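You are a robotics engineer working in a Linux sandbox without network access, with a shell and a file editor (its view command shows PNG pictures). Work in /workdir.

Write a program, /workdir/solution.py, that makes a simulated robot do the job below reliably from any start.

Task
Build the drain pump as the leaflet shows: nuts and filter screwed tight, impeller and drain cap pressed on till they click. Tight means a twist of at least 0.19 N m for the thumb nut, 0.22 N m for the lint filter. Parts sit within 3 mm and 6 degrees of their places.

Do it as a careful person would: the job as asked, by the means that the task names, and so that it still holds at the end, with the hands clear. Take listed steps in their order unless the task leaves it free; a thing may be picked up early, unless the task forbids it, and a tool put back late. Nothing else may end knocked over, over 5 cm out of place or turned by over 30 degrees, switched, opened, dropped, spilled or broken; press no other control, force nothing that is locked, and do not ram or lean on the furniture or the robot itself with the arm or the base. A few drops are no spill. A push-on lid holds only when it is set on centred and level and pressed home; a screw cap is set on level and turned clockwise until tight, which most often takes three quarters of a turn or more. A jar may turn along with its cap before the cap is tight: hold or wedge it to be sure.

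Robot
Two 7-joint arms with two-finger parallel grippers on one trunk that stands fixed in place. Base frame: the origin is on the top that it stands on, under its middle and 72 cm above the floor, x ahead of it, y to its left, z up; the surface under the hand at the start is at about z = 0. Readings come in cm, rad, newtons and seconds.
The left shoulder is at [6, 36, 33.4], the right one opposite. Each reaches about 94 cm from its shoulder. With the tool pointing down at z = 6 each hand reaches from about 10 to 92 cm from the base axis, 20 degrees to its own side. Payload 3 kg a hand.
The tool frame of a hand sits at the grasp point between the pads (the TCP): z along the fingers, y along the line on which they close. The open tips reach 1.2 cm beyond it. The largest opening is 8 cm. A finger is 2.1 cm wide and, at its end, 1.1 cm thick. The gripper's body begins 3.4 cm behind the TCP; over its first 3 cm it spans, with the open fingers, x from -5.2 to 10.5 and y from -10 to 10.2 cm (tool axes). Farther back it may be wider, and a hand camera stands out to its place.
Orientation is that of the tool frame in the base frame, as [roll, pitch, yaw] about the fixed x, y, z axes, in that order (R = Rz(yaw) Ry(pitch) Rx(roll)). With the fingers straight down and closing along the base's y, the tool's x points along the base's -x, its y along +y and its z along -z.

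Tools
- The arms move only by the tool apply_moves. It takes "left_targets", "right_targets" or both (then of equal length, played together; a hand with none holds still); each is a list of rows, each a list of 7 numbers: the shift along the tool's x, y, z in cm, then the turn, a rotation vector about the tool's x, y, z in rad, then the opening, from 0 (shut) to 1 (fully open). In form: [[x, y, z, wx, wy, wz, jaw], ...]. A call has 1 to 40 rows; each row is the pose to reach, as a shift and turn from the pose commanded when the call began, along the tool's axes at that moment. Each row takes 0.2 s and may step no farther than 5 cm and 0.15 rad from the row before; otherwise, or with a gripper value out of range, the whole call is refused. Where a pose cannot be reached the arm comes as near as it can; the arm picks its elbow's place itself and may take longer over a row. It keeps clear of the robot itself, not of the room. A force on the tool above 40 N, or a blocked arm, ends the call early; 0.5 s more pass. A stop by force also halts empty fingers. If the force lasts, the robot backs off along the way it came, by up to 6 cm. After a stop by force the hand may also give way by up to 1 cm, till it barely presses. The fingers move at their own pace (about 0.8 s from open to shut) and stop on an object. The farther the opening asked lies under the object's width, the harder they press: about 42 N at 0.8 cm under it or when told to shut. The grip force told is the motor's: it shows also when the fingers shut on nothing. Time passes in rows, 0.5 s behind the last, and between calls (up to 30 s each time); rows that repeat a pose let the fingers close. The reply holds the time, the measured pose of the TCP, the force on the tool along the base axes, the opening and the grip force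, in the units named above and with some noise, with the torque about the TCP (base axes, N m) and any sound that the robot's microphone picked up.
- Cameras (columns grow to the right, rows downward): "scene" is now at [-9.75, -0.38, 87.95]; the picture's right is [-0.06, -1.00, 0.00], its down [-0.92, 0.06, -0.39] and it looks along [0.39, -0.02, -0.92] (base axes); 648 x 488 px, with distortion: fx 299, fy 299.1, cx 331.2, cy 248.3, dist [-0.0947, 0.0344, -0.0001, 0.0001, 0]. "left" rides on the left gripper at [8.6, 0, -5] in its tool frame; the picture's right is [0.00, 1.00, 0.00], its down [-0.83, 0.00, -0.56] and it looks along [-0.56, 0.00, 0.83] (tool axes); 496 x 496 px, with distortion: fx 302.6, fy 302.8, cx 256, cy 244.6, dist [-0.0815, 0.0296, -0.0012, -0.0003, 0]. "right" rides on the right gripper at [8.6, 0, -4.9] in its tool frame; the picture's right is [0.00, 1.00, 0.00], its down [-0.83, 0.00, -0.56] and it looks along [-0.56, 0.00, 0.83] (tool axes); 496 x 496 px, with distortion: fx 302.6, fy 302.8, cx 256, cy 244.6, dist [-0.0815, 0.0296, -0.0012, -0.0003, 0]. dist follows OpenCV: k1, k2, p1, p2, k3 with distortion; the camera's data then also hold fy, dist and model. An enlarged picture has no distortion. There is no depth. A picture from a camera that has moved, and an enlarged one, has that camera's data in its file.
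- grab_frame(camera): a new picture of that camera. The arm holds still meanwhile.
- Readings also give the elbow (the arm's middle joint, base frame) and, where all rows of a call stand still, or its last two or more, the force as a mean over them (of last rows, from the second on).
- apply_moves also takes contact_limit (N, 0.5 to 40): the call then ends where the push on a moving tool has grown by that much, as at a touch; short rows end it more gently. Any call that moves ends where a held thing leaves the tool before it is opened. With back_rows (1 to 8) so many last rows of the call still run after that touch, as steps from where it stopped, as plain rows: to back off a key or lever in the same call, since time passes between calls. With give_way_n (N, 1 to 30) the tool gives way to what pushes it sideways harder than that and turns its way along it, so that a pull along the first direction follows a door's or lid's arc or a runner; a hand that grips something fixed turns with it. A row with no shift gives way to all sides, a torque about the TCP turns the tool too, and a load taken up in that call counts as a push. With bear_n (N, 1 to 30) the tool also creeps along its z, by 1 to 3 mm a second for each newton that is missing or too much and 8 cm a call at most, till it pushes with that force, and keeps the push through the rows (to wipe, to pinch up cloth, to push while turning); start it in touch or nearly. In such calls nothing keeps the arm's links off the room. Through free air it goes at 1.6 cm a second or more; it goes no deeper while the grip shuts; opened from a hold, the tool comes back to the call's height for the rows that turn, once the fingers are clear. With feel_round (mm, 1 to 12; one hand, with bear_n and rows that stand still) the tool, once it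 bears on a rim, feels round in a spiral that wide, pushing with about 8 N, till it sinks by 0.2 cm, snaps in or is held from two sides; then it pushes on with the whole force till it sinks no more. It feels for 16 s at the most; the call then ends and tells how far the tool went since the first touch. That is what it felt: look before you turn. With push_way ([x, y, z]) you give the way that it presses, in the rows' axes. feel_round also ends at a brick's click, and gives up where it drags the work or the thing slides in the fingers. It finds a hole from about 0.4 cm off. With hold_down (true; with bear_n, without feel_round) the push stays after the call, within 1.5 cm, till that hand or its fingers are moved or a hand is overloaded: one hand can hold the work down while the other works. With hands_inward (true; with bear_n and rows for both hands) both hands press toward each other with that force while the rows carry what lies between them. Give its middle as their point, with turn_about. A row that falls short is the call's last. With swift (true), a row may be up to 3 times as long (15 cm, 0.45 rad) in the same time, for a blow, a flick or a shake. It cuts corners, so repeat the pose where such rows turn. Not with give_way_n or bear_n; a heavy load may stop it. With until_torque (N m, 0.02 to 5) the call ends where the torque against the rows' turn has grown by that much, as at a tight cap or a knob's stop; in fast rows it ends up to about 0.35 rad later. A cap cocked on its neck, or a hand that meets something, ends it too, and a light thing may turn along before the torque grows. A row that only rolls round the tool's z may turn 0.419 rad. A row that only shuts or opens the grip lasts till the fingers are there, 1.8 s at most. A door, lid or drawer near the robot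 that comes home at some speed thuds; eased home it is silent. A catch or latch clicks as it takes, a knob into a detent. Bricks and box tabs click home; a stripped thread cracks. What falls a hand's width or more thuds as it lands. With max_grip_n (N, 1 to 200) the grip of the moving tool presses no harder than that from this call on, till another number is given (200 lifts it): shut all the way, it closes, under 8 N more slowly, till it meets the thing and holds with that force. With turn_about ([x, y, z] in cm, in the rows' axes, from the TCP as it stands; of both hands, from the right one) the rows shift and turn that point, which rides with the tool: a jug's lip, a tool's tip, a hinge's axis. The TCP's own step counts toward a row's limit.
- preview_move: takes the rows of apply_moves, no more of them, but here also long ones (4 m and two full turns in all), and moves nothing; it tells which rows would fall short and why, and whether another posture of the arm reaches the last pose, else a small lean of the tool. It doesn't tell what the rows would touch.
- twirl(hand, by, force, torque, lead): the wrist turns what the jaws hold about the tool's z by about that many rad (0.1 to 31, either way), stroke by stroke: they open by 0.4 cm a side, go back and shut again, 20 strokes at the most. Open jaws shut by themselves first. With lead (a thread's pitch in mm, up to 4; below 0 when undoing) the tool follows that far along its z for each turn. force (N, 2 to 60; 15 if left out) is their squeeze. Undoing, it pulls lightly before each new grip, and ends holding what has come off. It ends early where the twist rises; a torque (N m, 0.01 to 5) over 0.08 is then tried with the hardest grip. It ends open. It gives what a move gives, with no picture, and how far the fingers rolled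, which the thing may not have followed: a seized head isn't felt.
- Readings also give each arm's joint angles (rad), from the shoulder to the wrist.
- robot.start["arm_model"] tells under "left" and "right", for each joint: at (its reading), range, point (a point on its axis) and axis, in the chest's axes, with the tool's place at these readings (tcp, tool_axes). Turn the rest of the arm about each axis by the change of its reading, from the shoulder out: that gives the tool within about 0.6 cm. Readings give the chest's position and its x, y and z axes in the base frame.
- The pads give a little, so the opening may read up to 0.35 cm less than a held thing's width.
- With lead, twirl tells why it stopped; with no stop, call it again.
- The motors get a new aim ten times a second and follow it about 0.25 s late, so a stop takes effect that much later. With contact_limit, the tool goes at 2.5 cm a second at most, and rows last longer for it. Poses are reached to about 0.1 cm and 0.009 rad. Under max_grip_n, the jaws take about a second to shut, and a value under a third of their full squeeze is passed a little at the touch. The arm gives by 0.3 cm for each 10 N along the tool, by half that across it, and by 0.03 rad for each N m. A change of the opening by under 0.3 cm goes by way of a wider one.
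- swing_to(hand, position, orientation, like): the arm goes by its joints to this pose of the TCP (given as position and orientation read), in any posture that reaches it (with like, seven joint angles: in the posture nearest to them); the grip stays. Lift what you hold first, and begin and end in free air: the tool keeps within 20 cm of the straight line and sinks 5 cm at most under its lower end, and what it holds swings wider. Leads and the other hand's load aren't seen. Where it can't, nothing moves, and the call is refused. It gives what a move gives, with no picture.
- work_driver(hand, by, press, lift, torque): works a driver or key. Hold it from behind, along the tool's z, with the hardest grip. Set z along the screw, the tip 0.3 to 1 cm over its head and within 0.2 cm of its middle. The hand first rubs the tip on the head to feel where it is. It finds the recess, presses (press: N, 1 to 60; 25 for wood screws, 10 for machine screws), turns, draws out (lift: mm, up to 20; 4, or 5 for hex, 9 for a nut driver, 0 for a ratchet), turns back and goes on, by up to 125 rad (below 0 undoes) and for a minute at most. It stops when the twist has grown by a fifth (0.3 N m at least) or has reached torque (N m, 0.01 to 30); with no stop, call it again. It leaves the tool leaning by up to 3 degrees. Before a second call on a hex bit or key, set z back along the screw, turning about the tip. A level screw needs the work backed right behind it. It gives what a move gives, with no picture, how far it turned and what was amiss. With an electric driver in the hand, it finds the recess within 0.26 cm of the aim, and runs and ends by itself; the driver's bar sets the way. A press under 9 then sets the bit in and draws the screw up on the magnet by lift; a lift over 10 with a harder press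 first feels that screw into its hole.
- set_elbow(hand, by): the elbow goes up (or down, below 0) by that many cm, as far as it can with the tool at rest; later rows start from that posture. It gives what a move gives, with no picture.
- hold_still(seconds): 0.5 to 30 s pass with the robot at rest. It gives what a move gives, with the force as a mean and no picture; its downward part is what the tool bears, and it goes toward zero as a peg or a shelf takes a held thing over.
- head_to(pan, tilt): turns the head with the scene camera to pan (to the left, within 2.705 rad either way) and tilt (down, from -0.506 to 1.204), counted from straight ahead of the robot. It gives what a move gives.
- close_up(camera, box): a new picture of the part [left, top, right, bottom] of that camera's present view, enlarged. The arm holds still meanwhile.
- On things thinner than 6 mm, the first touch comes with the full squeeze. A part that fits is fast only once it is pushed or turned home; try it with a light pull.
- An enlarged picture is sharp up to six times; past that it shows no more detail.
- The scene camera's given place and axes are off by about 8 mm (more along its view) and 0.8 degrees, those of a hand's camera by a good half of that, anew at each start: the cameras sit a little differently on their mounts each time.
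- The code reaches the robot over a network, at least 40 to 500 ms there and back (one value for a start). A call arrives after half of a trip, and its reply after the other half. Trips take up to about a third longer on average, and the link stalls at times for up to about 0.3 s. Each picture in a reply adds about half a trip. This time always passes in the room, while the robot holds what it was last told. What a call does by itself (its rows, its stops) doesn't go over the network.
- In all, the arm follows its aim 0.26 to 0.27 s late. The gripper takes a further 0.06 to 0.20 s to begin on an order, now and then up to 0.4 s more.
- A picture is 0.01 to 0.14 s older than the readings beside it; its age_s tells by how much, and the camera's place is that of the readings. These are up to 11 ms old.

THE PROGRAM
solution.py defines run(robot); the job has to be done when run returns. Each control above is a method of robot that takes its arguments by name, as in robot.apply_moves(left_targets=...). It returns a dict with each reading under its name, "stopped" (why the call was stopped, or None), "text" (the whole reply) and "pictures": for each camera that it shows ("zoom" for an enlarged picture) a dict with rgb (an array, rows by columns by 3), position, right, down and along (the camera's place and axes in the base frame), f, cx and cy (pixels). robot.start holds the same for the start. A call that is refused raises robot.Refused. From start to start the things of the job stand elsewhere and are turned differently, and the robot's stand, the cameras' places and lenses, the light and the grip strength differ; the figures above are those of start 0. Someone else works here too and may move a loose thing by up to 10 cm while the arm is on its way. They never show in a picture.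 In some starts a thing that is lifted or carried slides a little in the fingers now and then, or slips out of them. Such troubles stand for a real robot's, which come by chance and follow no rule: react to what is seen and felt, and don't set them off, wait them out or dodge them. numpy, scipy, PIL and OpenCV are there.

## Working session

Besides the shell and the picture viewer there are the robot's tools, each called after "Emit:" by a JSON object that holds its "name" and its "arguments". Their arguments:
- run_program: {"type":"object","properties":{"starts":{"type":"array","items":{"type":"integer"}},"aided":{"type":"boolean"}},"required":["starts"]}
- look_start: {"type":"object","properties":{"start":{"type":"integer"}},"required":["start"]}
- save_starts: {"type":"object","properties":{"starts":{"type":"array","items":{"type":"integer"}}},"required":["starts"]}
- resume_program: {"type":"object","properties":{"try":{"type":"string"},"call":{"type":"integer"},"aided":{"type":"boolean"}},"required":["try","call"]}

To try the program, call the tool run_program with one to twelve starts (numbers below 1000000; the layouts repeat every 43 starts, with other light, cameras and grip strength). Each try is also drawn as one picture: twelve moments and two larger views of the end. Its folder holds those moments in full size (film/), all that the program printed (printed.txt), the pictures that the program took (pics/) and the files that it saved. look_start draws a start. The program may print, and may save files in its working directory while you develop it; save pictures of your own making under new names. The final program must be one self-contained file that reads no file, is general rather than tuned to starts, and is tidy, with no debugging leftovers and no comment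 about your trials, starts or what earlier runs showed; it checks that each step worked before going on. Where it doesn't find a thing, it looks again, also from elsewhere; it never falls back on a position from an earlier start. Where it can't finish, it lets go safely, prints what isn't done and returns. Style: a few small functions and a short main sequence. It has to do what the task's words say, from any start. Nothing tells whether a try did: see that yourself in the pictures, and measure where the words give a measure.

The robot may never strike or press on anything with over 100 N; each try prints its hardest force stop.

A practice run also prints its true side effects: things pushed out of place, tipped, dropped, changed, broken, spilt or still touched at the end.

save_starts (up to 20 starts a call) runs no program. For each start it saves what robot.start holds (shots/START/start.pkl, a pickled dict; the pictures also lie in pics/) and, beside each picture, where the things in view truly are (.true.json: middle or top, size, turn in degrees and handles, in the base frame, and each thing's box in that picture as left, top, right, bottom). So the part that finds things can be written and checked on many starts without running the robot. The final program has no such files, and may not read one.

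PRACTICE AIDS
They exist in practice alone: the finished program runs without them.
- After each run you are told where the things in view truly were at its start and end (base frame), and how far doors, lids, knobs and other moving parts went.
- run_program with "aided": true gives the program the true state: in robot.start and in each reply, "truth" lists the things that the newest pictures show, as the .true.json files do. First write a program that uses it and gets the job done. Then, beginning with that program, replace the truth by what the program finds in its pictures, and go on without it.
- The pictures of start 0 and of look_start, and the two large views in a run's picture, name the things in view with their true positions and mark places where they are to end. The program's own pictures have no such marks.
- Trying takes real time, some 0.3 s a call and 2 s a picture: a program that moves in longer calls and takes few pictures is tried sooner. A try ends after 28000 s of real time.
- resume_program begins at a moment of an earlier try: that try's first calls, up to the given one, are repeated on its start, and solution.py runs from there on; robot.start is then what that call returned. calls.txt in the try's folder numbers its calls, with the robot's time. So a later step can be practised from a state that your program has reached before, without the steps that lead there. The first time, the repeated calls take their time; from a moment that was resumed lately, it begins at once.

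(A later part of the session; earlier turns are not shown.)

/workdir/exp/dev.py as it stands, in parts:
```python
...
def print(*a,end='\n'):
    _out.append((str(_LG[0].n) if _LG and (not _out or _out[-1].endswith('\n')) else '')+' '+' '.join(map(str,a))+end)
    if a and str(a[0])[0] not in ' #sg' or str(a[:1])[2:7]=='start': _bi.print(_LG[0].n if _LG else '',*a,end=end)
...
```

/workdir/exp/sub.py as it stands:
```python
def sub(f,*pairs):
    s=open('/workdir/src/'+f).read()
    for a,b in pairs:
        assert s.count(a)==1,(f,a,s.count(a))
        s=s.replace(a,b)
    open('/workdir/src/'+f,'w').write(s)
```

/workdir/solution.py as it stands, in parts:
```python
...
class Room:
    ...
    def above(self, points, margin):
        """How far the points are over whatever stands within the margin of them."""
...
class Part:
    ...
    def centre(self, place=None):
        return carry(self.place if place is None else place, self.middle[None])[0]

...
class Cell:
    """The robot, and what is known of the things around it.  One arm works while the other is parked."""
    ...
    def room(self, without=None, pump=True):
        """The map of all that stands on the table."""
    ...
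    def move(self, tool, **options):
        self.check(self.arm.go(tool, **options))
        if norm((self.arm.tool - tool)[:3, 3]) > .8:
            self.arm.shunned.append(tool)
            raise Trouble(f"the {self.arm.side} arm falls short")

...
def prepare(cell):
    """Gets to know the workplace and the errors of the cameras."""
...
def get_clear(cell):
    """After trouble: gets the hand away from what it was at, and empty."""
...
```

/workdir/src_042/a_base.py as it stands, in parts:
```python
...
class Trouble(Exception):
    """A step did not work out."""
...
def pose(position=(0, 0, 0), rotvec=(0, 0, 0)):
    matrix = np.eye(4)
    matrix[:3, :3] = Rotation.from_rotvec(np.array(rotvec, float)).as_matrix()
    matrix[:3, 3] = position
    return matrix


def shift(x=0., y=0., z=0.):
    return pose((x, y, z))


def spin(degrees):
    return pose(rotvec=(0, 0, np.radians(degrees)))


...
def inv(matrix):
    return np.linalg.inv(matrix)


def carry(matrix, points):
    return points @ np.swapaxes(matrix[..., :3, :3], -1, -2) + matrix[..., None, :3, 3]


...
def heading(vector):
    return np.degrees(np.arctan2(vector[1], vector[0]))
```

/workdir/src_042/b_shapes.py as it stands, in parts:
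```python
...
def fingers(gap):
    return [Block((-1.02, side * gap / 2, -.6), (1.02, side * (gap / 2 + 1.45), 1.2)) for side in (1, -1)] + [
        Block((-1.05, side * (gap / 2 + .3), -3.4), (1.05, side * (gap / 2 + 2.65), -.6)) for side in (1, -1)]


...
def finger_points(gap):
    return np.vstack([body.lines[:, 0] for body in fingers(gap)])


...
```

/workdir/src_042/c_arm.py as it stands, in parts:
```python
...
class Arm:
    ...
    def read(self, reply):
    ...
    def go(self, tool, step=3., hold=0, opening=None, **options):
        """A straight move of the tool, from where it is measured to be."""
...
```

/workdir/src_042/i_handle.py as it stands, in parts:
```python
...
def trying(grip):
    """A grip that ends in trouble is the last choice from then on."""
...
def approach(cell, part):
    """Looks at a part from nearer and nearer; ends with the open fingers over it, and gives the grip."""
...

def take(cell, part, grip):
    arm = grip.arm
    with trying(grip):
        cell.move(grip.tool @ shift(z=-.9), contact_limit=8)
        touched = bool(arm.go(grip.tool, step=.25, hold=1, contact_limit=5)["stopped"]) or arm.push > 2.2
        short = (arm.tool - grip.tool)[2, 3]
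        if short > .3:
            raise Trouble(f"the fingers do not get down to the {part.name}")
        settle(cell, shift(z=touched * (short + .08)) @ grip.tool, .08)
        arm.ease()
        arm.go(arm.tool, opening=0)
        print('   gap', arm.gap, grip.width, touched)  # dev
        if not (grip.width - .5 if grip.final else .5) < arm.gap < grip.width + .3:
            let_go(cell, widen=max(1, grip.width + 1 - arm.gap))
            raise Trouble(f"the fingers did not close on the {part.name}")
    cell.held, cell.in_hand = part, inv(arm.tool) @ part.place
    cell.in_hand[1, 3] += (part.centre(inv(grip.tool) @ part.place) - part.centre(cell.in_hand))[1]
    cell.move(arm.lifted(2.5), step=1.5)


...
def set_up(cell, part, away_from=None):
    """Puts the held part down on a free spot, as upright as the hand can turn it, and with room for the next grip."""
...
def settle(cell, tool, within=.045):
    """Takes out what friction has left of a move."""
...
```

```bash
cd /workdir && cat src/g_cell.py src/d_room.py src/k_main.py; grep -n "BOARD" src/*.py
```

```text
# ---------------------------------------------------------------- the workplace

class Cell:
    """The robot, and what is known of the things around it.  One arm works while the other is parked."""

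    def __init__(self, robot):
        self.robot, self.parts = robot, parts_in_order()
        self.arms = [Arm(robot, "left"), Arm(robot, "right")]
        self.cameras = {arm: Camera(robot, arm.side, arm) for arm in self.arms}
        self.scene = Camera(robot, "scene")
        self.motor = self.board = self.leaflet = self.arm = self.held = self.in_hand = None
        self.setbacks = Trouble, robot.Refused, ValueError, cv2.error      # the last two: a picture that cannot be fitted

    def pump(self, without=None):
        """The shape of what is built so far, in the motor's frame."""
        return MOTOR + [body for part in self.parts if part.mounted and part is not without
                        for body in moved(part.shape, part.seat)]

    def hover(self, part):
        """How far over its seat a part is clear of the pump."""
        return max(skin(self.pump())[:, 2].max() + 1.5 - part.seat[2, 3], part.mouth + 4)

    def loose(self, without=None):
        """The parts that are known to lie about."""
        return [part for part in self.parts if not part.lost and not part.mounted and part not in (without, self.held)]

    def on_board(self, points):
        """How far some points are inside the board's edge."""
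        local = carry(inv(self.board), points)
        return np.minimum(local - BOARD[0].low, BOARD[0].high - local)[:, :2].min(1)

    def nearer_arm(self, point):
        return self.arms[int(point[1] < 0)]

    def ground(self):
        """The map of what a loose part can stand on."""
        return Room([carry(self.board, skin(BOARD + RAILS)), carry(self.motor, skin(MOTOR[1:2]))], wall=89)

    def room(self, without=None, pump=True):
        """The map of all that stands on the table."""
        clouds = [carry(self.board, skin(BOARD + RAILS + CUP)), carry(self.leaflet, skin(LEAFLET))]
        if pump:
            clouds.append(carry(self.motor, skin(self.pump() + COILS)))
        for part in self.loose(without):
            clouds += [carry(shift(x, y) @ part.place, part.skin) for x in (-.2, .2) for y in (-.2, .2)]
        return Room(clouds, wall=self.leaflet[0, 3] + 4)

    def load(self, gap):
        """The fingers and what they hold, as points in the tool frame."""
        return np.vstack([finger_points(gap)] + ([carry(self.in_hand, self.held.skin[::5])] if self.held else []))

    def before(self, tool, part):
        """From where the hand comes to put a part down, or, along its fingers, to take one."""
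        if part is self.held:
            return shift(z=3) @ tool
        return tool @ shift(z=min(0, carry(inv(tool) @ part.place, part.skin)[:, 2].min()) - 3)

    def check(self, reply, touch=False):
        """Raises trouble if the held part has slipped out, or a move was cut short that was not meant to touch."""
        if self.held and (self.arm.gap < .3 or "left the tool" in (reply["stopped"] or "")):
            part, self.held = self.held, None
            part.place, part.lost = self.arm.tool @ self.in_hand, True
            part.mounted = norm((part.place - self.motor @ part.seat)[:2, 3]) < 1
            raise Trouble(f"the {part.name} slipped out of the fingers")
        if reply["stopped"] and not touch:
            raise Trouble(reply["stopped"])

    def move(self, tool, **options):
        self.check(self.arm.go(tool, **options))
        if norm((self.arm.tool - tool)[:3, 3]) > .8:
            self.arm.shunned.append(tool)
            raise Trouble(f"the {self.arm.side} arm falls short")

    def travel(self, arm, tools, costs=0., part=None):
        """Takes the hand to the handiest of some poses that it has room for, or to just before it, and tells which.

        It stops before a pose in which a part is to be taken or put down.
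        """
        if arm is not self.arm:
            self.park()
            self.arm = arm
        room, load, tools = self.room(), self.load(arm.gap if self.held else arm.opening), np.array(tools)
        joints, fit = postures(arm, self.room(part) if part else room, tools, load)
        costs = costs + fit + .15 * norm(joints - arm.joints)
        for index in np.argsort(costs)[:min(12, np.isfinite(costs).sum())]:
            goal = self.before(tools[index], part) if part else tools[index]
            for lowest in 12 * any(other.lost for other in self.parts), 21:
                way = route(arm, room, goal, arm.solve(goal[None], joints[index])[0][0], load, lowest)
                if not way:
                    break
                with suppress(self.robot.Refused):
                    self.follow(*way, goal)
                    return index
            else:
                arm.shunned.append(tools[index])
        raise Trouble(f"the {arm.side} arm finds no way there")

    def follow(self, up, postures, across, end):
        arm = self.arm
        if up[2, 3] > arm.tool[2, 3] + .1 or not self.held and abs(arm.gap - arm.opening) > .5:
            self.move(up)
        for posture in postures[:-1]:
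            self.check(arm.swing(posture))
        if abs(postures[-1] - arm.joints).max() > .3:
            self.check(arm.swing(postures[-1], across))
        elif across[2, 3] > end[2, 3] + .1:
            self.move(across)
        self.move(end, hold=1)

    def clear_the_view(self):
        for arm in self.arms:
            self.arm = arm
            self.move(pose((42, arm.tool[1, 3], 40), rotvec(arm.tool)), step=4.5)
            for posture in drawn_in(arm.joints), PARKED:
                self.check(arm.swing(posture))
        self.arm = None

    def park(self):
        if self.arm:
            self.travel(self.arm, self.arm.chain(PARKED[None])[0])
        self.arm = None


def postures(arm, room, tools, load):
    """Joint angles for some tool poses, and how tight each is; endless where the arm has no room or reach."""
    joints, tightness = np.zeros((len(tools), 7)), np.full(len(tools), np.inf)
    for swivel in 0, .6, -.6:
        todo = np.flatnonzero(np.isinf(tightness))
        if len(todo):
            joints[todo], possible = arm.solve(tools[todo], swivel=swivel)
            gap = np.zeros(len(tools))
            gap[todo] = apart(arm, joints[todo], load)
            todo, reach = todo[possible & (gap[todo] > 0)], norm((arm.chain(joints)[1][:, 5] - arm.pivots[0])[:, :2])
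            twisted = np.maximum(abs(swivel), 2 * abs(joints[:, 2]) - 1) + 2 * (abs(joints[:, 4]) - 1).clip(0)
            cramped = .3 * (31 - reach).clip(0) + (25 - reach).clip(0) + .6 * (4 - gap).clip(0) + 4 * (1 - gap).clip(0)
            awkward = twisted + cramped + .5 * (joints[:, 5] < .2)
            for margin, air, cost in (1., -15, np.inf), (.25, .04, 3), (.5, .04, 1), (1., .04, .4), (2., .04, 0):
                if len(todo):
                    todo = todo[room.headroom(arm, joints[todo], margin, load) > air]
                    tightness[todo] = cost + awkward[todo]
    for tool in arm.shunned:
        tightness += 5 * np.exp(-(norm((tools - tool)[:, :3, 3]) / 5) ** 2 - (norm(rotvec(tools @ inv(tool))) / .35) ** 2)
    return joints, tightness


# ---------------------------------------------------------------- keeping clear

HEIGHTS = np.arange(0, 46, 1.5)       # at which the hand may cross the table
PARKED = np.array([-2.36, -.08, 0, 2.54, 0, .67, 0])      # pointing back, which turns the shoulder's bulges away from the work

# Upright capsules (x, y outward, from z, to z, radius): the mast, an arm's own foot, and the other arm when it is parked.
TRUNK = ((0, 0, 0, 16, 4.5), (-6, 0, 0, 99, 4.5), (6, 36, 0, 13, 10.1), (6, 36, 0, 33, 8),
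         (6, -36, 0, 13, 10.5), (6, -36, 0, 70, 8.3), (11.7, -41.7, 33, 33, 8.3), (.3, -30.3, 33, 33, 8.3))


class Room:
    """A height map of everything that an arm must not touch."""
    CELL, CORNER, SIZE = .25, np.array([-20, -100]), (440, 800)

    def __init__(self, clouds, wall):
        self.heights = np.zeros(self.SIZE, np.float32)
        self.heights[int((wall - self.CORNER[0]) / self.CELL):] = 99
        points = np.vstack(clouds)
        cells = np.clip((points[:, :2] - self.CORNER) / self.CELL + .5, 0, np.subtract(self.SIZE, 1)).astype(int)
        np.maximum.at(self.heights, tuple(cells.T), points[:, 2])
        self.widened = {}

    def above(self, points, margin):
        """How far the points are over whatever stands within the margin of them."""
        if margin not in self.widened:
            size = 2 * round(margin / self.CELL) + 1
            kernel = cv2.getStructuringElement(cv2.MORPH_ELLIPSE if margin < 6 else cv2.MORPH_RECT, (size, size))
            self.widened[margin] = cv2.dilate(self.heights, kernel)
        cells = (points[..., :2] - self.CORNER) / self.CELL
        return points[..., 2] - lookup(self.widened[margin], cells[..., 0], cells[..., 1])

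    def headroom(self, arm, joints, margin, load):
        """For each posture, how far the hand, its load and the links are over the map."""
        hand, links = arm.bulk(joints, HAND, load)
        points = np.hstack([hand, links[:, 6:7] + WRIST])
        return np.minimum(self.above(points, margin).min(1), self.above(links, 5).min(1) - 6)


def apart(arm, joints, load):
    """For each posture, how far the arm and its load stay from the mast, from its own foot and from the parked arm."""
    hand, links = arm.bulk(joints, HAND_OUTLINE, load[::5])
    gaps = []
    for x, y, low, high, radius in TRUNK:
        for points, girth in (hand, 0), (links, 6):
            axis = points.clip((x, y * arm.outward, low), (x, y * arm.outward, high))
            gaps.append(norm(points - axis).min(1) - radius - girth)
    return np.min(gaps, 0)


def raised(tool, height, slant):
    """A pose higher up than another, on a line that slants away from the nearer shoulder."""
    rise, wrist = max(0, height - tool[2, 3]), tool[:2, 3] - 12 * tool[:2, 2]
    return shift(*unit(wrist - (6, 36 * np.sign(wrist[1]))) * slant * rise, rise) @ tool


def ladder(arm, room, tool, joints, load):
    """The slant and the posture for each of the heights that a straight move up from a pose can reach."""
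    rungs = [(0, joints)] * int((HEIGHTS <= tool[2, 3]).sum())
    start, first = len(rungs), joints[None]
    for slant in 0, .4, .9, -.4:
        if len(rungs) < len(HEIGHTS):
            postures, fine = arm.solve(np.array([raised(tool, height, slant) for height in HEIGHTS[start:]]), joints)
            fine &= postures[:, 3] < max(2.95, joints[3] + .02)
            fine &= room.headroom(arm, postures, .25, load) > min(0, room.headroom(arm, first, .25, load)[0] - .5)
            fine &= apart(arm, postures, load) > min(0, apart(arm, first, load)[0] - .2)
            rungs += [(slant, posture) for posture in postures[len(rungs) - start:fine.cumprod().sum()]]
    return rungs


def drawn_in(joints):
    """A posture with the hand high up and near the shoulder, on the side to which another posture reaches."""
    return np.array([np.clip(joints[0] + joints[2], -1.6, .8), -.52, 0, 2.46, 0, 1.2, joints[6]])


def route(arm, room, tool, joints, load, lowest):
    """The lowest way to a pose: straight up, through some postures across, and straight down."""
    def clear(up, down, vias, margin, air):
        corners = np.array([ups[up][1], *vias, downs[down][1]])
        way = np.vstack(np.linspace(corners[:-1], corners[1:], 30))
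        return room.headroom(arm, way, margin, load).min() > air and apart(arm, way, load).min() > near

    ups, downs = ladder(arm, room, arm.tool, arm.joints, load), ladder(arm, room, tool, joints, load)
    near = min(2, apart(arm, np.array([arm.joints, joints, ups[-1][1], downs[-1][1]]), load).min() - .3)
    levels = sorted({(min(level, len(ups) - 1), min(level, len(downs) - 1))
                     for level in range(np.searchsorted(HEIGHTS, lowest), len(HEIGHTS), 2)})
    leave, arrive = drawn_in(arm.joints), drawn_in(joints)
    for vias in [], [arrive], [leave], [leave, arrive]:
        if any(clear(*level, vias, 1., .7) for level in levels[::-3]):
            for (margin, air), (up, down) in product(((2., 2.5), (1., .7)), levels):
                if clear(up, down, vias, margin, air):
                    slant, posture = downs[down]
                    return raised(arm.tool, HEIGHTS[up], ups[up][0]), [*vias, posture], raised(tool, HEIGHTS[down], slant)


# ---------------------------------------------------------------- the job

def get_clear(cell):
    """After trouble: gets the hand away from what it was at, and empty."""
    arm = cell.arm or cell.arms[0]
    arm.ease()
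    if not cell.held:
        arm.go(arm.tool, opening=arm.gap + .8)
    arm.go(arm.lifted(np.clip(26 - arm.tool[2, 3], 0, 5)), step=1.5)
    if arm.tool[0, 3] > 44:
        arm.go(arm.lifted(max(0, 24 - arm.tool[2, 3])))
        arm.go(shift(44 - arm.tool[0, 3]) @ arm.tool, contact_limit=10)
    if cell.held:
        set_up(cell, cell.held)


def report(part, height, fast):
    state = "tight" if part.shape in (NUT, FILTER) else "in"
    if part.shape in (IMPELLER, CAP):
        state = "clicked home" if fast else "pressed on, but no click was heard"
    print(f"{part.name}: {state}, {10 * height:+.1f} mm from its seat")


def install(cell, part):
    """Takes a part from where it lies to its place, again and again if need be, till it is fast and seen to sit there."""
    fast = False
    for attempt in range(12):
        try:
            if attempt:
                get_clear(cell)
                refind_motor(cell, cell.arm or cell.arms[0])
            if not part.mounted:
                pick_up(cell, part)
                checkpoint(cell, part.name + ' held')  # dev
                put_in(cell, part)
                checkpoint(cell, part.name + ' in')  # dev
                fast = fasten(cell, part)
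            height = height_on_pump(cell, part)
            if part.shape in (SEAL, IMPELLER, NUT, FILTER, CAP) and (height > .3 or not fast and part.shape is not SEAL):
                reach_for(cell, part)
                fast = fasten(cell, part)
                height = height_on_pump(cell, part)
            print('   RESULT', part.name, fast, '%.2f' % height)  # dev
            if height > (1.3 if part.shape is RED_RING else .55 if part.shape in (ROTOR, HOUSING) else .3):
                part.mounted = part.shape in (NUT, FILTER) and height < part.drop
                raise Trouble(f"the {part.name} sits too high")
            if fast or part.shape not in (NUT, FILTER):
                return report(part, height, fast)
        except cell.setbacks as trouble:
            print("Trying again:", trouble)
    raise Missing(f"the {part.name} cannot be fitted")


def withdraw(cell):
    """Puts down what the hand may still hold, and takes the arm away from the work."""
    for attempt in range(4):
        try:
            if attempt > 1 and cell.held:
                cell.arm.go(shift(z=-cell.arm.tool[2, 3]) @ cell.arm.tool, step=1, contact_limit=4)
                cell.held.place = cell.arm.tool @ cell.in_hand
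                let_go(cell, 6)
            if attempt or cell.held:
                get_clear(cell)
            return cell.park()
        except cell.setbacks as trouble:
            print("Cannot withdraw:", trouble)


def run(robot):
    cell = Cell(robot)
    steps = cell.parts[:8] + cell.parts[6:7] + cell.parts[8:]      # the first nut is tried again after the second
    try:
        prepare(cell)
        while steps:
            install(cell, steps[0])
            del steps[0]
        print("The pump is built.")
    except (Missing, *cell.setbacks) as trouble:
        print(f"Stopped: {trouble}.  Not done:", ", ".join(dict.fromkeys(part.name for part in steps)))
    withdraw(cell)
src/b_shapes.py:154:BOARD = [Block((-10.5, -31, -1), (14.5, 31, 0), step=.24)]
src/g_cell.py:32:        return np.minimum(local - BOARD[0].low, BOARD[0].high - local)[:, :2].min(1)
src/g_cell.py:39:        return Room([carry(self.board, skin(BOARD + RAILS)), carry(self.motor, skin(MOTOR[1:2]))], wall=89)
src/g_cell.py:43:        clouds = [carry(self.board, skin(BOARD + RAILS + CUP)), carry(self.leaflet, skin(LEAFLET))]
src/h_find.py:39:            board = match(views[0], BOARD + RAILS + CUP, [cell.motor], 10)[0]
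src/h_find.py:40:            cell.board = refine(views, BOARD + RAILS + CUP, board, [1, 1, 0, 0, 0, .05], reach=1)[0]
src/h_find.py:90:    return moved(BOARD, cell.board) + pump + [body for other in near for body in moved(other.shape, other.place)]
```

```bash
cd /workdir; cat mk.sh; cat exp/final.py; ls exp | head -80; grep -n "CAP\b" src/b_shapes.py src/f_parts.py; sed -n 1,75p src/f_parts.py; grep -n "def prepare" -A32 src/h_find.py; cat exp/dev*.py | head -120
```

```text
#!/bin/sh
# mk.sh [files between the source and the dev harness]
cd /workdir; cat src/[a-y]_*.py "$@" exp/dev.py > solution.py
"""writes the final file: the source without its development lines"""
import glob,re,sys,ast
text=''.join(open(f).read() for f in sorted(glob.glob('/workdir/src/[a-y]_*.py')))
text=''.join(l for l in text.splitlines(True) if not l.rstrip().endswith('# dev'))
text=text.replace('r = reply = ','reply = ').replace('(r := ','(').replace('        r = arm.','        arm.')
text=re.sub(r'\n{2,}(# -{20})',r'\n\n\n\1',text).rstrip()+'\n'
tree=ast.parse(text)
names={n.id for n in ast.walk(tree) if isinstance(n,ast.Name) and isinstance(n.ctx,ast.Load)}|{n.attr for n in ast.walk(tree) if isinstance(n,ast.Attribute) and isinstance(n.ctx,ast.Load)}
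for n in ast.walk(tree):
    if isinstance(n,(ast.FunctionDef,ast.ClassDef)) and n.name not in names and not n.name.startswith('__'): print('unused def',n.name)
    if isinstance(n,ast.FunctionDef):
        used={m.id for m in ast.walk(n) if isinstance(m,ast.Name) and isinstance(m.ctx,ast.Load)}
        for m in ast.walk(n):
            if isinstance(m,ast.Name) and isinstance(m.ctx,ast.Store) and m.id not in used and m.id!='_': print('unused local',n.name,m.id)
            if isinstance(m,ast.arg) and m.arg not in used and m.arg!='self': print('unused arg',n.name,m.arg)
    if isinstance(n,ast.Attribute) and isinstance(n.ctx,ast.Store) and n.attr not in names: print('unused attr',n.attr)
for n in tree.body:
    if isinstance(n,ast.Assign):
        for m in ast.walk(n):
            if isinstance(m,ast.Name) and isinstance(m.ctx,ast.Store) and m.id not in names: print('unused global',m.id)
import builtins
defined={n.id for n in ast.walk(tree) if isinstance(n,ast.Name) and isinstance(n.ctx,ast.Store)}|{n.name for n in ast.walk(tree) if isinstance(n,(ast.FunctionDef,ast.ClassDef,ast.ExceptHandler))}|{n.arg for n in ast.walk(tree) if isinstance(n,ast.arg)}|{(a.asname or a.name) for n in ast.walk(tree) if isinstance(n,(ast.Import,ast.ImportFrom)) for a in n.names}|set(dir(builtins))
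print('undefined',{n.id for n in ast.walk(tree) if isinstance(n,ast.Name)}-defined)
print('lines',text.count('\n'),'longest',max(map(len,text.splitlines())),'over130',sum(len(l)>130 for l in text.splitlines()))
open(sys.argv[1],'w').write(text)
cal1.py
cal2.py
cal_008.pkl
cal_013.pkl
cal_016.pkl
capscan.py
conf.py
d1.py
dbg_grip.py
dbg_route.py
depth.py
depth2.py
dev.py
ds.py
e1.py
e10.py
e11.py
e12.py
e13.py
e14.py
e2.py
e3.py
e4.py
e5.py
e6.py
e7.py
e8.py
e9.py
fake.py
final.py
fitdim.py
fk1.py
fk2.py
fk3.py
last_sol.py
lean.py
lg.py
lib0.py
lim3.py
m_calib.py
m_hous.py
m_hous2.py
m_motor.py
m_motor2.py
m_side.py
meas.py
meet.py
mkset.py
mont.py
nearset.py
nolim.py
p1.py
p2.py
p3.py
p4.py
p5.py
p6.py
p_hous.pkl
p_motor.pkl
pic.py
res.py
rv.py
s1.py
s2.py
s3.py
s4.py
s5.py
s6.py
s7.py
s8.py
s9.py
scene_err.pkl
sk.py
skip.py
state.py
stops.py
sub.py
sv.py
sweep.py
t1.py
src/b_shapes.py:175:CAP = [Turned([(.53, 0), (.9, 0), (.9, 1.7), (.75, 2), (0, 2), (0, 1.5), (.5, 1.5)], smooth=(2, 6))]
src/f_parts.py:73:        Part("drain cap", CAP, (159, 75, 28), (0, 1.7, 1.8), (90,),


# ---------------------------------------------------------------- the parts

WOOD, BLUE, PAPER = (180, 150, 110), (82, 93, 100), (180, 170, 150)      # in the light that the parts' colours hold for
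# The tilts and turns in which the housing can lie on its side, on its pipes and ears.
SPRAWLS = ((113, 170), (73, 50), (68, -72), (68, 88), (63, 178), (79, 174), (115, 21), (119, -21), (142, -21),
           (90, -132), (43, -130))


@dataclass(eq=False)
class Part:
    name: str
    shape: list
    colour: tuple
    girth: tuple              # from which height to which it is widest, and how wide
    lies: tuple               # the tilts at which it can lie on its side
    hold: np.ndarray          # the tool's pose on it when it goes in
    width: float              # the fingers' gap then
    seat: np.ndarray          # its place on the motor
    mouth: float              # how far over its seat it first meets the pump
    drop: float               # how far over its seat the hand has brought it in
    yaws: tuple               # the headings over the motor at which the hand has room
    period: int = 1           # the turn about its axis after which it is the same
    onto: list = None         # the shape of the part that guides it, if that is not the motor
    place: np.ndarray = None  # where it was last known to be
    lost: bool = True
    mounted: bool = False
    moves: int = 0            # how often it has been put down elsewhere
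    strains: int = 0          # how often the fingers have slid round it at a twist that counts as tight

    def __post_init__(self):
        self.skin = skin(self.shape)
        self.middle = np.array([0, 0, self.skin[:, 2].max() / 2])
        self.radius = norm(self.skin - self.middle).max()
        self.plain = .72 - .03 * self.radius      # the share of its edges that leaves no doubt; big parts have faint ones
        self.two_sided = self.shape in (SEAL, RED_RING, GREEN_RING)

    def centre(self, place=None):
        return carry(self.place if place is None else place, self.middle[None])[0]

    @property
    def tilt(self):
        return angle(self.place[:3, 2], UP)


def pinch(height, yaw=0, pitch=0, across=0.):
    """The tool's pose with its fingertips at a height on the part's axis."""
    return shift(z=height) @ hand_down(yaw, pitch) @ shift(-across, 0, -1.15)


def parts_in_order():
    between, around = (78, 102, 258, 282), tuple(range(0, 360, 15))
    return [
        Part("rotor", ROTOR, (50, 46, 43), (.2, 3.2, 1.92), (92, 74),
             pinch(6.1), .74, shift(z=2.2), 4.2, 1.55, between),
        Part("bearing", BEARING, (134, 100, 39), (.6, 1.6, 2.8), (55, 38, 90),
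             pinch(1.05, 0, -10, .45), 2.8, shift(z=5.6), 3.6, 2.4, between, onto=ROTOR),
        Part("shaft seal", SEAL, (58, 91, 145), (0, .9, 2.2), (90, 38, 55),
             pinch(.42, 0, -10, .45), 2.2, shift(z=7.2), 2., 1.3, between, onto=ROTOR),
        Part("impeller", IMPELLER, (164, 133, 52), (0, 1.3, 3.8), (90, 38, 150),
             pinch(.9, 45), 2.2, shift(z=8.1), 1.1, .7, between, 90, onto=ROTOR),
        Part("red seal", RED_RING, (159, 64, 52), (0, .4, 5.8), (),
             pinch(0, 0, -9, .45), 5.8, shift(z=6.2), 3.8, 2.88, between),
        Part("housing", HOUSING, (90, 90, 84), (0, 7.5, 5.8), (90,),
             pinch(6.2, 90), 5.8, shift(z=6.6), 2., 0, (90, 270), 360),
        *(Part(side + " nut", NUT, (74, 70, 67), (1.2, 2.4, 2.45), (70, 90),
               pinch(1.35), 2.45, shift(0, y, 14.1), 1.22, .55, around) for side, y in (("left", ROD), ("right", -ROD))),
        Part("green seal", GREEN_RING, (64, 115, 70), (0, .4, 5.8), (),
             pinch(0), 5.8, shift(z=14.1), .62, .2, between, onto=HOUSING),
        Part("filter", FILTER, (189, 180, 160), (3.7, 4.7, 5.8), (74, 132),
             pinch(5.9), 1.25, shift(z=10.83), 3.9, 1, around, 180, onto=HOUSING),
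        Part("drain cap", CAP, (159, 75, 28), (0, 1.7, 1.8), (90,),
             pinch(.85, 0, 30), 1.8, shift(z=6.6) @ pose(NIPPLE), 1, .6, (25, 20, 30, 15), onto=HOUSING)]
229:def prepare(cell):
230-    """Gets to know the workplace and the errors of the cameras."""
231-    cell.clear_the_view()
232-    views, seen = survey(cell), cell.motor
233-    for arm in sorted(cell.arms, key=lambda arm: arm is cell.nearer_arm(seen[:3, 3])):
234-        calibrate_hand(cell, arm)
235-    error = cell.motor @ inv(seen)
236-    cell.scene.error = inv(views[0].told) @ error @ views[0].place
237-    cell.board, cell.leaflet = error @ cell.board, error @ cell.leaflet
238-    note_parts(cell, views)


# ---- dev only: logs every call and reply, checkpoints, resume
import pickle as _pk, time as _tm, traceback as _tb, base64 as _b64, zlib as _zl, builtins as _bi
class _Log:
    def __init__(s,robot):
        s._r=robot; s.clock=0; s.start=robot.start; s.Refused=robot.Refused; s.n=0; s.reading=robot.start
        if _RESUME:
            s.start=dict(_RESUME['start']); s.start['pictures']={k:dict(v,rgb=np.zeros((488,648,3) if k=='scene' else (496,496,3),np.uint8)) for k,v in s.start['pictures'].items()}; s.n=_RESUME['n']; s.reading=_RESUME['reading']
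        s.log=[('start',{},s._strip(s.start))]
    def _strip(s,r):
        r=dict(r)
        if 'pictures' in r: r['pictures']={k:{a:b for a,b in v.items() if a!='rgb'} for k,v in r['pictures'].items()}
        return r
    def __getattr__(s,n):
        def call(**kw):
            if s.clock>LIMIT: raise TimeoutError
            try: r=getattr(s._r,n)(**kw)
            except s.Refused as e: s.n+=1; s.log.append((n,kw,{'refused':str(e)})); raise
            s.n+=1; s.log.append((n,kw,s._strip(r))); s.last=r
            if 'clock' in r: s.clock=r['clock']; s.reading=s._strip(r)
            return r
        return call
    def note(s,*a): s.log.append(('note',a,{}))
_RESUME=_pk.loads(_zl.decompress(_b64.b64decode(_STATE))) if '_STATE' in globals() else None
def _state(cell):
    return dict(n=cell.robot.n,reading=cell.robot.reading,motor=cell.motor,board=cell.board,leaflet=cell.leaflet,arm=cell.arm and cell.arm.side,
        parts=[(p.place,p.mounted,p.lost) for p in cell.parts],errors=[c.error for c in[*cell.cameras.values(),cell.scene]],mounts=[c.mount for c in[*cell.cameras.values(),cell.scene]],openings=[a.opening for a in cell.arms],
        held=cell.held and cell.parts.index(cell.held),in_hand=cell.in_hand)
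def _restore(cell,S):
    cell.motor,cell.board,cell.leaflet,cell.in_hand=S['motor'],S['board'],S['leaflet'],S['in_hand']; cell.held=None if S['held'] is None else cell.parts[S['held']]
    for p,(a,b,c) in zip(cell.parts,S['parts']): p.place,p.mounted,p.lost=a,b,c
    for c,e,m in zip([*cell.cameras.values(),cell.scene],S['errors'],S['mounts']): c.error,c.mount=e,m
    for a,o in zip(cell.arms,S['openings']):
        a.opening=o; a.read(S['reading'])
        if a.side==S['arm']: cell.arm=a
def checkpoint(cell,name): cell.robot.note('state',name,_state(cell)); print('#',cell.robot.n,name,'t',cell.robot.clock)
def rel(cell,P):
    Q=inv(cell.motor)@P; return '%s t%.1f'%(Q[:3,3],angle(Q[:3,2],UP))
def why(r): return (r['stopped'] or '')[:200].split('): ')[-1].split('; the comm')[0][:60]
SKIP=globals().get('SKIP',()); GO_ON=globals().get('GO_ON',True); LIMIT=globals().get('LIMIT',3200)
_out=[]
def print(*a,end='\n'):
    _out.append((str(_LG[0].n) if _LG and (not _out or _out[-1].endswith('\n')) else '')+' '+' '.join(map(str,a))+end)
    if a and str(a[0])[0] not in ' #sg' or str(a[:1])[2:7]=='start': _bi.print(_LG[0].n if _LG else '',*a,end=end)
_LG=[]; _BAD=[]
_prepare,_install,_run=prepare,install,run
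def prepare(cell):
    if _RESUME: _restore(cell,_RESUME)
    else: _prepare(cell)
def install(cell,part):
    if part.name not in SKIP and (not part.mounted or part.name=='left nut' and not cell.parts[8].mounted) and part.name not in _BAD:
        checkpoint(cell,part.name)
        try: _install(cell,part)
        except Missing as e:
            if not GO_ON: raise
            print('FAILED',e); cell.held=None; _BAD.append(part.name)
def run(robot):
    np.set_printoptions(precision=2,suppress=True,linewidth=170)
    lg=_Log(robot); t=_tm.time(); _LG.append(lg); _BAD.clear()
    try: _run(lg)
    except Exception: print(_tb.format_exc()[-500:])
    _pk.dump(lg.log,open('log.pkl','wb')); print('calls',lg.n,'clock',lg.clock,'real',round(_tm.time()-t),'cpu',round(_tm.process_time())); open('out.txt','w').write(''.join(_out))
```

```bash
cd /workdir && for r in 036 037 038 039 040 041 042; do echo "$r n=$(ls -d runs/${r}_* | wc -l) sol=$(stat -c %y runs/${r}_*/solution.py | cut -c12-19 | sort | head -1) ends: $(stat -c %y runs/${r}_*/printed.txt | cut -c12-16 | sort | tr '\n' ' ')"; done; stat -c '%n %y' final_04*.py src_04*; nproc; grep -c "do not get down" runs/0{3,4}*/printed.txt | grep -v ":0"
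```

```text
036 n=8 sol=22:00:40 ends: 22:37 22:40 22:40 22:41 22:43 22:43 22:44 23:25 
037 n=8 sol=23:44:25 ends: 00:16 00:19 00:23 00:26 00:29 00:31 00:39 01:05 
038 n=8 sol=01:23:12 ends: 01:51 01:52 01:56 01:57 01:58 02:06 02:06 02:27 
039 n=10 sol=02:50:47 ends: 03:12 03:28 03:30 03:31 03:31 03:31 03:34 03:38 03:58 05:31 
040 n=0 sol= ends: 
041 n=8 sol=05:55:17 ends: 06:31 06:33 06:34 06:35 06:37 06:39 06:39 06:45 
042 n=8 sol=06:52:37 ends: 07:28 07:28 07:28 07:32 07:33 07:41 07:49 08:09 
final_042.py 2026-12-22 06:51:55.320181016 +0000
src_040 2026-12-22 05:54:44.456617930 +0000
src_042 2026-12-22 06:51:55.367909327 +0000
2
runs/042_start330/printed.txt:11ls: cannot access 'runs/040_*': No such file or directory
stat: cannot statx 'runs/040_*/solution.py': No such file or directory
stat: cannot statx 'runs/040_*/printed.txt': No such file or directory
```

```bash
cd /workdir && sed -n 1,200p src/c_arm.py | grep -n "def go" -A32; grep -n "^def shift\|^def spin\|^def finger_points\|^def carry" -A8 src/a_base.py src/b_shapes.py src/c_arm.py | head -70
python3 - <<'E'
exec(open('/workdir/exp/sub.py').read())
sub('i_handle.py',
('''def take(cell, part, grip):
    arm = grip.arm
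    with trying(grip):
        cell.move(grip.tool @ shift(z=-.9), contact_limit=8)
        touched = bool(arm.go(grip.tool, step=.25, hold=1, contact_limit=5)["stopped"]) or arm.push > 2.2
        short = (arm.tool - grip.tool)[2, 3]
        if short > .3:
            raise Trouble(f"the fingers do not get down to the {part.name}")
        settle(cell, shift(z=touched * (short + .08)) @ grip.tool, .08)
''','''def side_step(room, tool, pads):
    """A pose a little beside another, away from what stands near the fingers."""
    tools = np.array([pose(.25 * spin(turn)[:3, 0]) @ tool for turn in range(0, 360, 15)])
    crowding = sum(room.above(carry(tools, pads), margin).clip(max=0).mean(1) for margin in (.25, .5, 1., 2.))
    return tools[crowding.argmax()]


def reach_down(cell, part, grip):
    """Lowers the open fingers round a part.  Where the grip need not be exact, they step aside from what they meet."""
    arm, tool = grip.arm, grip.tool
    for steps_left in range(0 if grip.final else 2, -1, -1):
        touched = (arm.go(tool @ shift(z=-.9), contact_limit=8)["stopped"]
                   or arm.go(tool, step=.25, hold=1, contact_limit=5)["stopped"] or arm.push > 2.2)
        short = (arm.tool - tool)[2, 3]
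        print('start down', tool[:3, 3], tool[:3, 2], (arm.tool - tool)[:3, 3], '%.1f' % arm.push, str(touched)[:60])  # dev
        if short <= .3:
            return settle(cell, shift(z=bool(touched) * (short + .08)) @ tool, .08)
        if steps_left:
            cell.move(arm.tool @ shift(z=-.6))
            aside = side_step(cell.room(part), tool, finger_points(arm.gap))
            cell.move(aside @ inv(tool) @ arm.tool)
            tool = aside
    raise Trouble(f"the fingers do not get down to the {part.name}")


def take(cell, part, grip):
    arm = grip.arm
    with trying(grip):
        reach_down(cell, part, grip)
'''),
("print('   gap', arm.gap, grip.width, touched)  # dev","print('start gap', arm.gap, grip.width)  # dev"))
E
cat > exp/m_cap.py <<'E'


LIMIT=420
def run(robot):
    cell = Cell(robot)
    prepare(cell)
    part=cell.parts[-1]
    print('start board',cell.board[:3,3],heading(cell.board[:3,0]),'cap',part.place is not None and part.centre())
    for attempt in range(3):
        try:
            if attempt: get_clear(cell)
            grip=approach(cell,part)
            print('start grip',grip.arm.side,grip.width,grip.final,part.centre())
            take(cell,part,grip)
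            if not grip.final: set_up(cell,part)
            print('start OK')
            break
        except cell.setbacks as t: print('Trying again',t)
E
./mk.sh exp/m_cap.py; python3 -m py_compile solution.py
```

```text
87:    def go(self, tool, step=3., hold=0, opening=None, **options):
88-        """A straight move of the tool, from where it is measured to be."""
89-        self.opening = self.opening if opening is None else min(opening, 8)
90-        way = inv(self.tool) @ tool
91-        way = np.r_[way[:3, 3], rotvec(way)]
92-        count = int(max(norm(way[:3]) / step, norm(way[3:]) / .12)) + 1
93-        parts = np.minimum(np.arange(1, count + hold + 1) / count, 1)[:40]
94-        return self.play(np.outer(parts, way).tolist(), **options)
95-
96-    def play(self, rows, **options):
97-        options[self.side + "_targets"] = [[*row, self.opening / 8] for row in rows]
98-        return self.read(self.robot.apply_moves(**options))
99-
100-    def bear(self, force, rows=3, **options):
101-        """Presses straight down with a force."""
102-        return self.play([[0] * 6] * rows, bear_n=force, push_way=(-self.tool[2, :3]).tolist(), **options)
103-
104-    def roll(self, turn, step, **options):
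105-        """Turns the tool about its own axis, clockwise as seen from the wrist."""
106-        turns = np.linspace(0, turn, int(abs(turn) / step) + 2)[1:41]
107-        return self.play([[0] * 5 + [float(part)] for part in turns], **options)
108-
109-    def roll_left(self):
110-        """How far the wrist can still turn clockwise."""
111-        sense = np.sign(self.axes[6] @ self.rest_tool[:3, 2])
112-        return ((self.limits[6] - self.joints[6]) * sense).max() - .3
113-
114-    def ease(self):
115-        """Takes back most of a push, without pulling at what the fingers hold."""
116-        if self.push > 4:
117-            self.go(shift(z=.02 * self.push) @ self.tool)
118-
119-    def lifted(self, rise):
src/a_base.py:35:def shift(x=0., y=0., z=0.):
src/a_base.py-36-    return pose((x, y, z))
src/a_base.py-37-
src/a_base.py-38-
src/a_base.py:39:def spin(degrees):
src/a_base.py-40-    return pose(rotvec=(0, 0, np.radians(degrees)))
src/a_base.py-41-
src/a_base.py-42-
src/a_base.py-43-def tip(degrees):
src/a_base.py-44-    return pose(rotvec=(0, np.radians(degrees), 0))
src/a_base.py-45-
src/a_base.py-46-
src/a_base.py-47-def hand_down(yaw, pitch=0):
--
src/a_base.py:56:def carry(matrix, points):
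src/a_base.py-57-    return points @ np.swapaxes(matrix[..., :3, :3], -1, -2) + matrix[..., None, :3, 3]
src/a_base.py-58-
src/a_base.py-59-
src/a_base.py-60-def rotvec(matrix):
src/a_base.py-61-    return Rotation.from_matrix(matrix[..., :3, :3]).as_rotvec()
src/a_base.py-62-
src/a_base.py-63-
src/a_base.py-64-def norm(vectors):
--
src/b_shapes.py:143:def finger_points(gap):
src/b_shapes.py-144-    return np.vstack([body.lines[:, 0] for body in fingers(gap)])
src/b_shapes.py-145-
src/b_shapes.py-146-
src/b_shapes.py-147-# Each shape has its z along its axis and its origin in the middle of its foot.
src/b_shapes.py-148-ROD, NIPPLE = 4.6, np.array([-3.31, -3.31, 3.35])
src/b_shapes.py-149-MOTOR = [Turned([(1.045, 3), (1.5, 3), (1.5, 5.4), (3.1, 5.4), (3.1, 6.2), (2.25, 6.2), (2.25, 6.95), (2.1, 7.1),
src/b_shapes.py-150-                 (1.85, 7.1), (1.85, 6.2), (1.16, 6.2), (1.045, 6.08)], smooth=(0, 1, 2, 3)),
src/b_shapes.py-151-         Block((-4.8, -8, 0), (7.2, 8, 1))] + [
```

Emit:
{"name": "run_program", "arguments": {"starts": [330,29], "aided": true}}

```text
start 330: the program ran to its end; ended at 218 s after 84 calls; force stops 0; side effects: none; picture: runs/043_start330/film.png
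truly, at the start (base frame, cm): magnet rotor middle [40.6, 7.6, 4.5], turned -61.0 degrees; brass bearing middle [42.8, 1.7, 1.8], turned 37.0 degrees; shaft seal middle [26.2, 30.0, 1.5], turned -21.0 degrees; red housing seal middle [33.5, 23.5, 2.0], turned -90.0 degrees; pump housing middle [34.1, -18.0, 5.1], turned -35.0 degrees; green filter seal middle [40.9, 27.0, 2.0], turned -90.0 degrees; thumb nut middle [15.9, 6.9, 1.2], turned -78.0 degrees; thumb nut middle [19.2, -7.5, 1.2], turned -54.0 degrees; impeller middle [22.6, 22.5, 2.0], turned -7.0 degrees; lint filter middle [16.7, -14.8, 3.6], turned -157.0 degrees; drain cap middle [21.6, -30.8, 0.9], turned 0.0 degrees; pump leaflet middle [60.1, 3.2, 13.3], turned -86.0 degrees; pump motor middle [31.7, 2.0, 8.7], turned -90.0 degrees; blue work board middle [32.5, 2.0, 1.0], turned -90.0 degrees
truly, at the end (base frame, cm): magnet rotor middle [40.6, 7.6, 4.5], turned -61.0 degrees; brass bearing middle [42.8, 1.7, 1.8], turned 37.0 degrees; shaft seal middle [26.2, 30.0, 1.5], turned -21.0 degrees; red housing seal middle [33.5, 23.5, 2.0], turned -90.0 degrees; pump housing middle [34.1, -17.9, 5.1], turned -25.0 degrees; green filter seal middle [40.9, 27.0, 2.0], turned -90.0 degrees; thumb nut middle [15.9, 6.9, 1.2], turned -78.0 degrees; thumb nut middle [19.2, -7.5, 1.2], turned -54.0 degrees; impeller middle [22.6, 22.5, 2.0], turned -7.0 degrees; lint filter middle [16.7, -14.8, 3.6], turned -157.0 degrees; drain cap middle [37.3, -36.8, 0.9], turned -43.0 degrees; pump motor middle [31.7, 2.0, 8.7], turned -90.0 degrees; blue work board middle [32.5, 2.0, 1.0], turned -90.0 degrees; pump leaflet middle [60.1, 3.2, 13.3], turned -86.0 degrees
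truly, parts that move: door lever turns from 0 (shut) to 40 (open) degrees: -0 at the start, -0 to -0 on the way, -0 at the end
45 start board [30.54  2.29  1.  ] -0.6957475378487611 cap [ 21.24 -30.58   0.89]
70 start grip left 2.990724809414742 False [ 21.71 -30.71   0.96]
72 start down [ 21.66 -30.65   2.  ] [-0.24 -0.42 -0.87] [0.18 0.23 0.55] 0.3 stopped in row 3 (left hand): the force on the tool changed 
76 start down [ 21.41 -30.65   2.  ] [-0.24 -0.42 -0.87] [0.05 0.01 0.04] 0.5 False
77 start gap 1.67 2.990724809414742
84 start OK
84 calls 84 clock 217.4 real 361 cpu 177

start 29: the program ran to its end; ended at 200 s after 72 calls; force stops 0; side effects: none; picture: runs/043_start29/film.png
truly, at the start (base frame, cm): magnet rotor middle [40.6, 7.6, 4.5], turned -61.0 degrees; brass bearing middle [42.8, 1.7, 1.8], turned 37.0 degrees; shaft seal middle [26.2, 30.0, 1.5], turned -21.0 degrees; red housing seal middle [33.5, 23.5, 2.0], turned -90.0 degrees; pump housing middle [34.2, -18.0, 5.1], turned -35.0 degrees; green filter seal middle [40.9, 27.0, 2.0], turned -90.0 degrees; thumb nut middle [15.9, 6.9, 1.2], turned -78.0 degrees; thumb nut middle [19.2, -7.5, 1.2], turned -54.0 degrees; impeller middle [22.6, 22.5, 2.0], turned -7.0 degrees; lint filter middle [16.7, -14.8, 3.6], turned -157.0 degrees; drain cap middle [21.6, -30.8, 0.9], turned 0.0 degrees; pump leaflet middle [60.1, 3.3, 13.3], turned -86.0 degrees; pump motor middle [31.7, 2.0, 8.7], turned -90.0 degrees; blue work board middle [32.5, 2.0, 1.0], turned -90.0 degrees
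truly, at the end (base frame, cm): magnet rotor middle [40.6, 7.6, 4.5], turned -61.0 degrees; brass bearing middle [42.8, 1.7, 1.8], turned 37.0 degrees; shaft seal middle [26.2, 30.0, 1.5], turned -21.0 degrees; red housing seal middle [33.5, 23.5, 2.0], turned -90.0 degrees; pump housing middle [34.2, -18.0, 5.1], turned -35.0 degrees; green filter seal middle [40.9, 27.0, 2.0], turned -90.0 degrees; thumb nut middle [15.9, 6.9, 1.2], turned -78.0 degrees; thumb nut middle [19.2, -7.5, 1.2], turned -54.0 degrees; impeller middle [22.6, 22.5, 2.0], turned -7.0 degrees; lint filter middle [16.7, -14.8, 3.6], turned -157.0 degrees; drain cap middle [39.8, -38.3, 0.9], turned -3.0 degrees; pump motor middle [31.7, 2.0, 8.7], turned -90.0 degrees; blue work board middle [32.5, 2.0, 1.0], turned -90.0 degrees
truly, parts that move: door lever turns from 0 (shut) to 40 (open) degrees: -0 at the start, -0 to -0 on the way, -0 at the end
45 start board [30.51  2.4   1.  ] -0.5496014350143666 cap [ 20.64 -30.27   2.  ]
58 start grip left 2.990724809414742 False [ 21.69 -30.64   0.93]
60 start down [ 21.69 -30.5    1.89] [-0.31 -0.54 -0.78] [0.31 0.4  0.72] 1.4 stopped in row 3 (left hand): the force on the tool changed 
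64 start down [ 21.51 -30.67   1.89] [-0.31 -0.54 -0.78] [-0.02  0.04 -0.04] 0.0 False
65 start gap 2.23 2.990724809414742
72 start OK
72 calls 72 clock 200.2 real 359 cpu 193
```

```bash
cd /workdir && python3 exp/final.py solution.py && python3 -m py_compile solution.py && diff final_042.py solution.py; cp solution.py final_044.py; rm -rf src_044; cp -r src src_044; grep -n "# dev\|start [0-9]" solution.py; ls runs | tail -4
```

```text
unused def run
unused arg edges eye
undefined set()
lines 1746 longest 130 over130 0
1337a1338,1361
> def side_step(room, tool, pads):
>     """A pose a little beside another, away from what stands near the fingers."""
>     tools = np.array([pose(.25 * spin(turn)[:3, 0]) @ tool for turn in range(0, 360, 15)])
>     crowding = sum(room.above(carry(tools, pads), margin).clip(max=0).mean(1) for margin in (.25, .5, 1., 2.))
>     return tools[crowding.argmax()]
> 
> 
> def reach_down(cell, part, grip):
>     """Lowers the open fingers round a part.  Where the grip need not be exact, they step aside from what they meet."""
>     arm, tool = grip.arm, grip.tool
>     for steps_left in range(0 if grip.final else 2, -1, -1):
>         touched = (arm.go(tool @ shift(z=-.9), contact_limit=8)["stopped"]
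>                    or arm.go(tool, step=.25, hold=1, contact_limit=5)["stopped"] or arm.push > 2.2)
>         short = (arm.tool - tool)[2, 3]
>         if short <= .3:
>             return settle(cell, shift(z=bool(touched) * (short + .08)) @ tool, .08)
>         if steps_left:
>             cell.move(arm.tool @ shift(z=-.6))
>             aside = side_step(cell.room(part), tool, finger_points(arm.gap))
>             cell.move(aside @ inv(tool) @ arm.tool)
>             tool = aside
>     raise Trouble(f"the fingers do not get down to the {part.name}")
> 
> 
1341,1346c1365
<         cell.move(grip.tool @ shift(z=-.9), contact_limit=8)
<         touched = bool(arm.go(grip.tool, step=.25, hold=1, contact_limit=5)["stopped"]) or arm.push > 2.2
<         short = (arm.tool - grip.tool)[2, 3]
<         if short > .3:
<             raise Trouble(f"the fingers do not get down to the {part.name}")
<         settle(cell, shift(z=touched * (short + .08)) @ grip.tool, .08)
---
>         reach_down(cell, part, grip)
042_start330
042_start333
043_start29
043_start330
```

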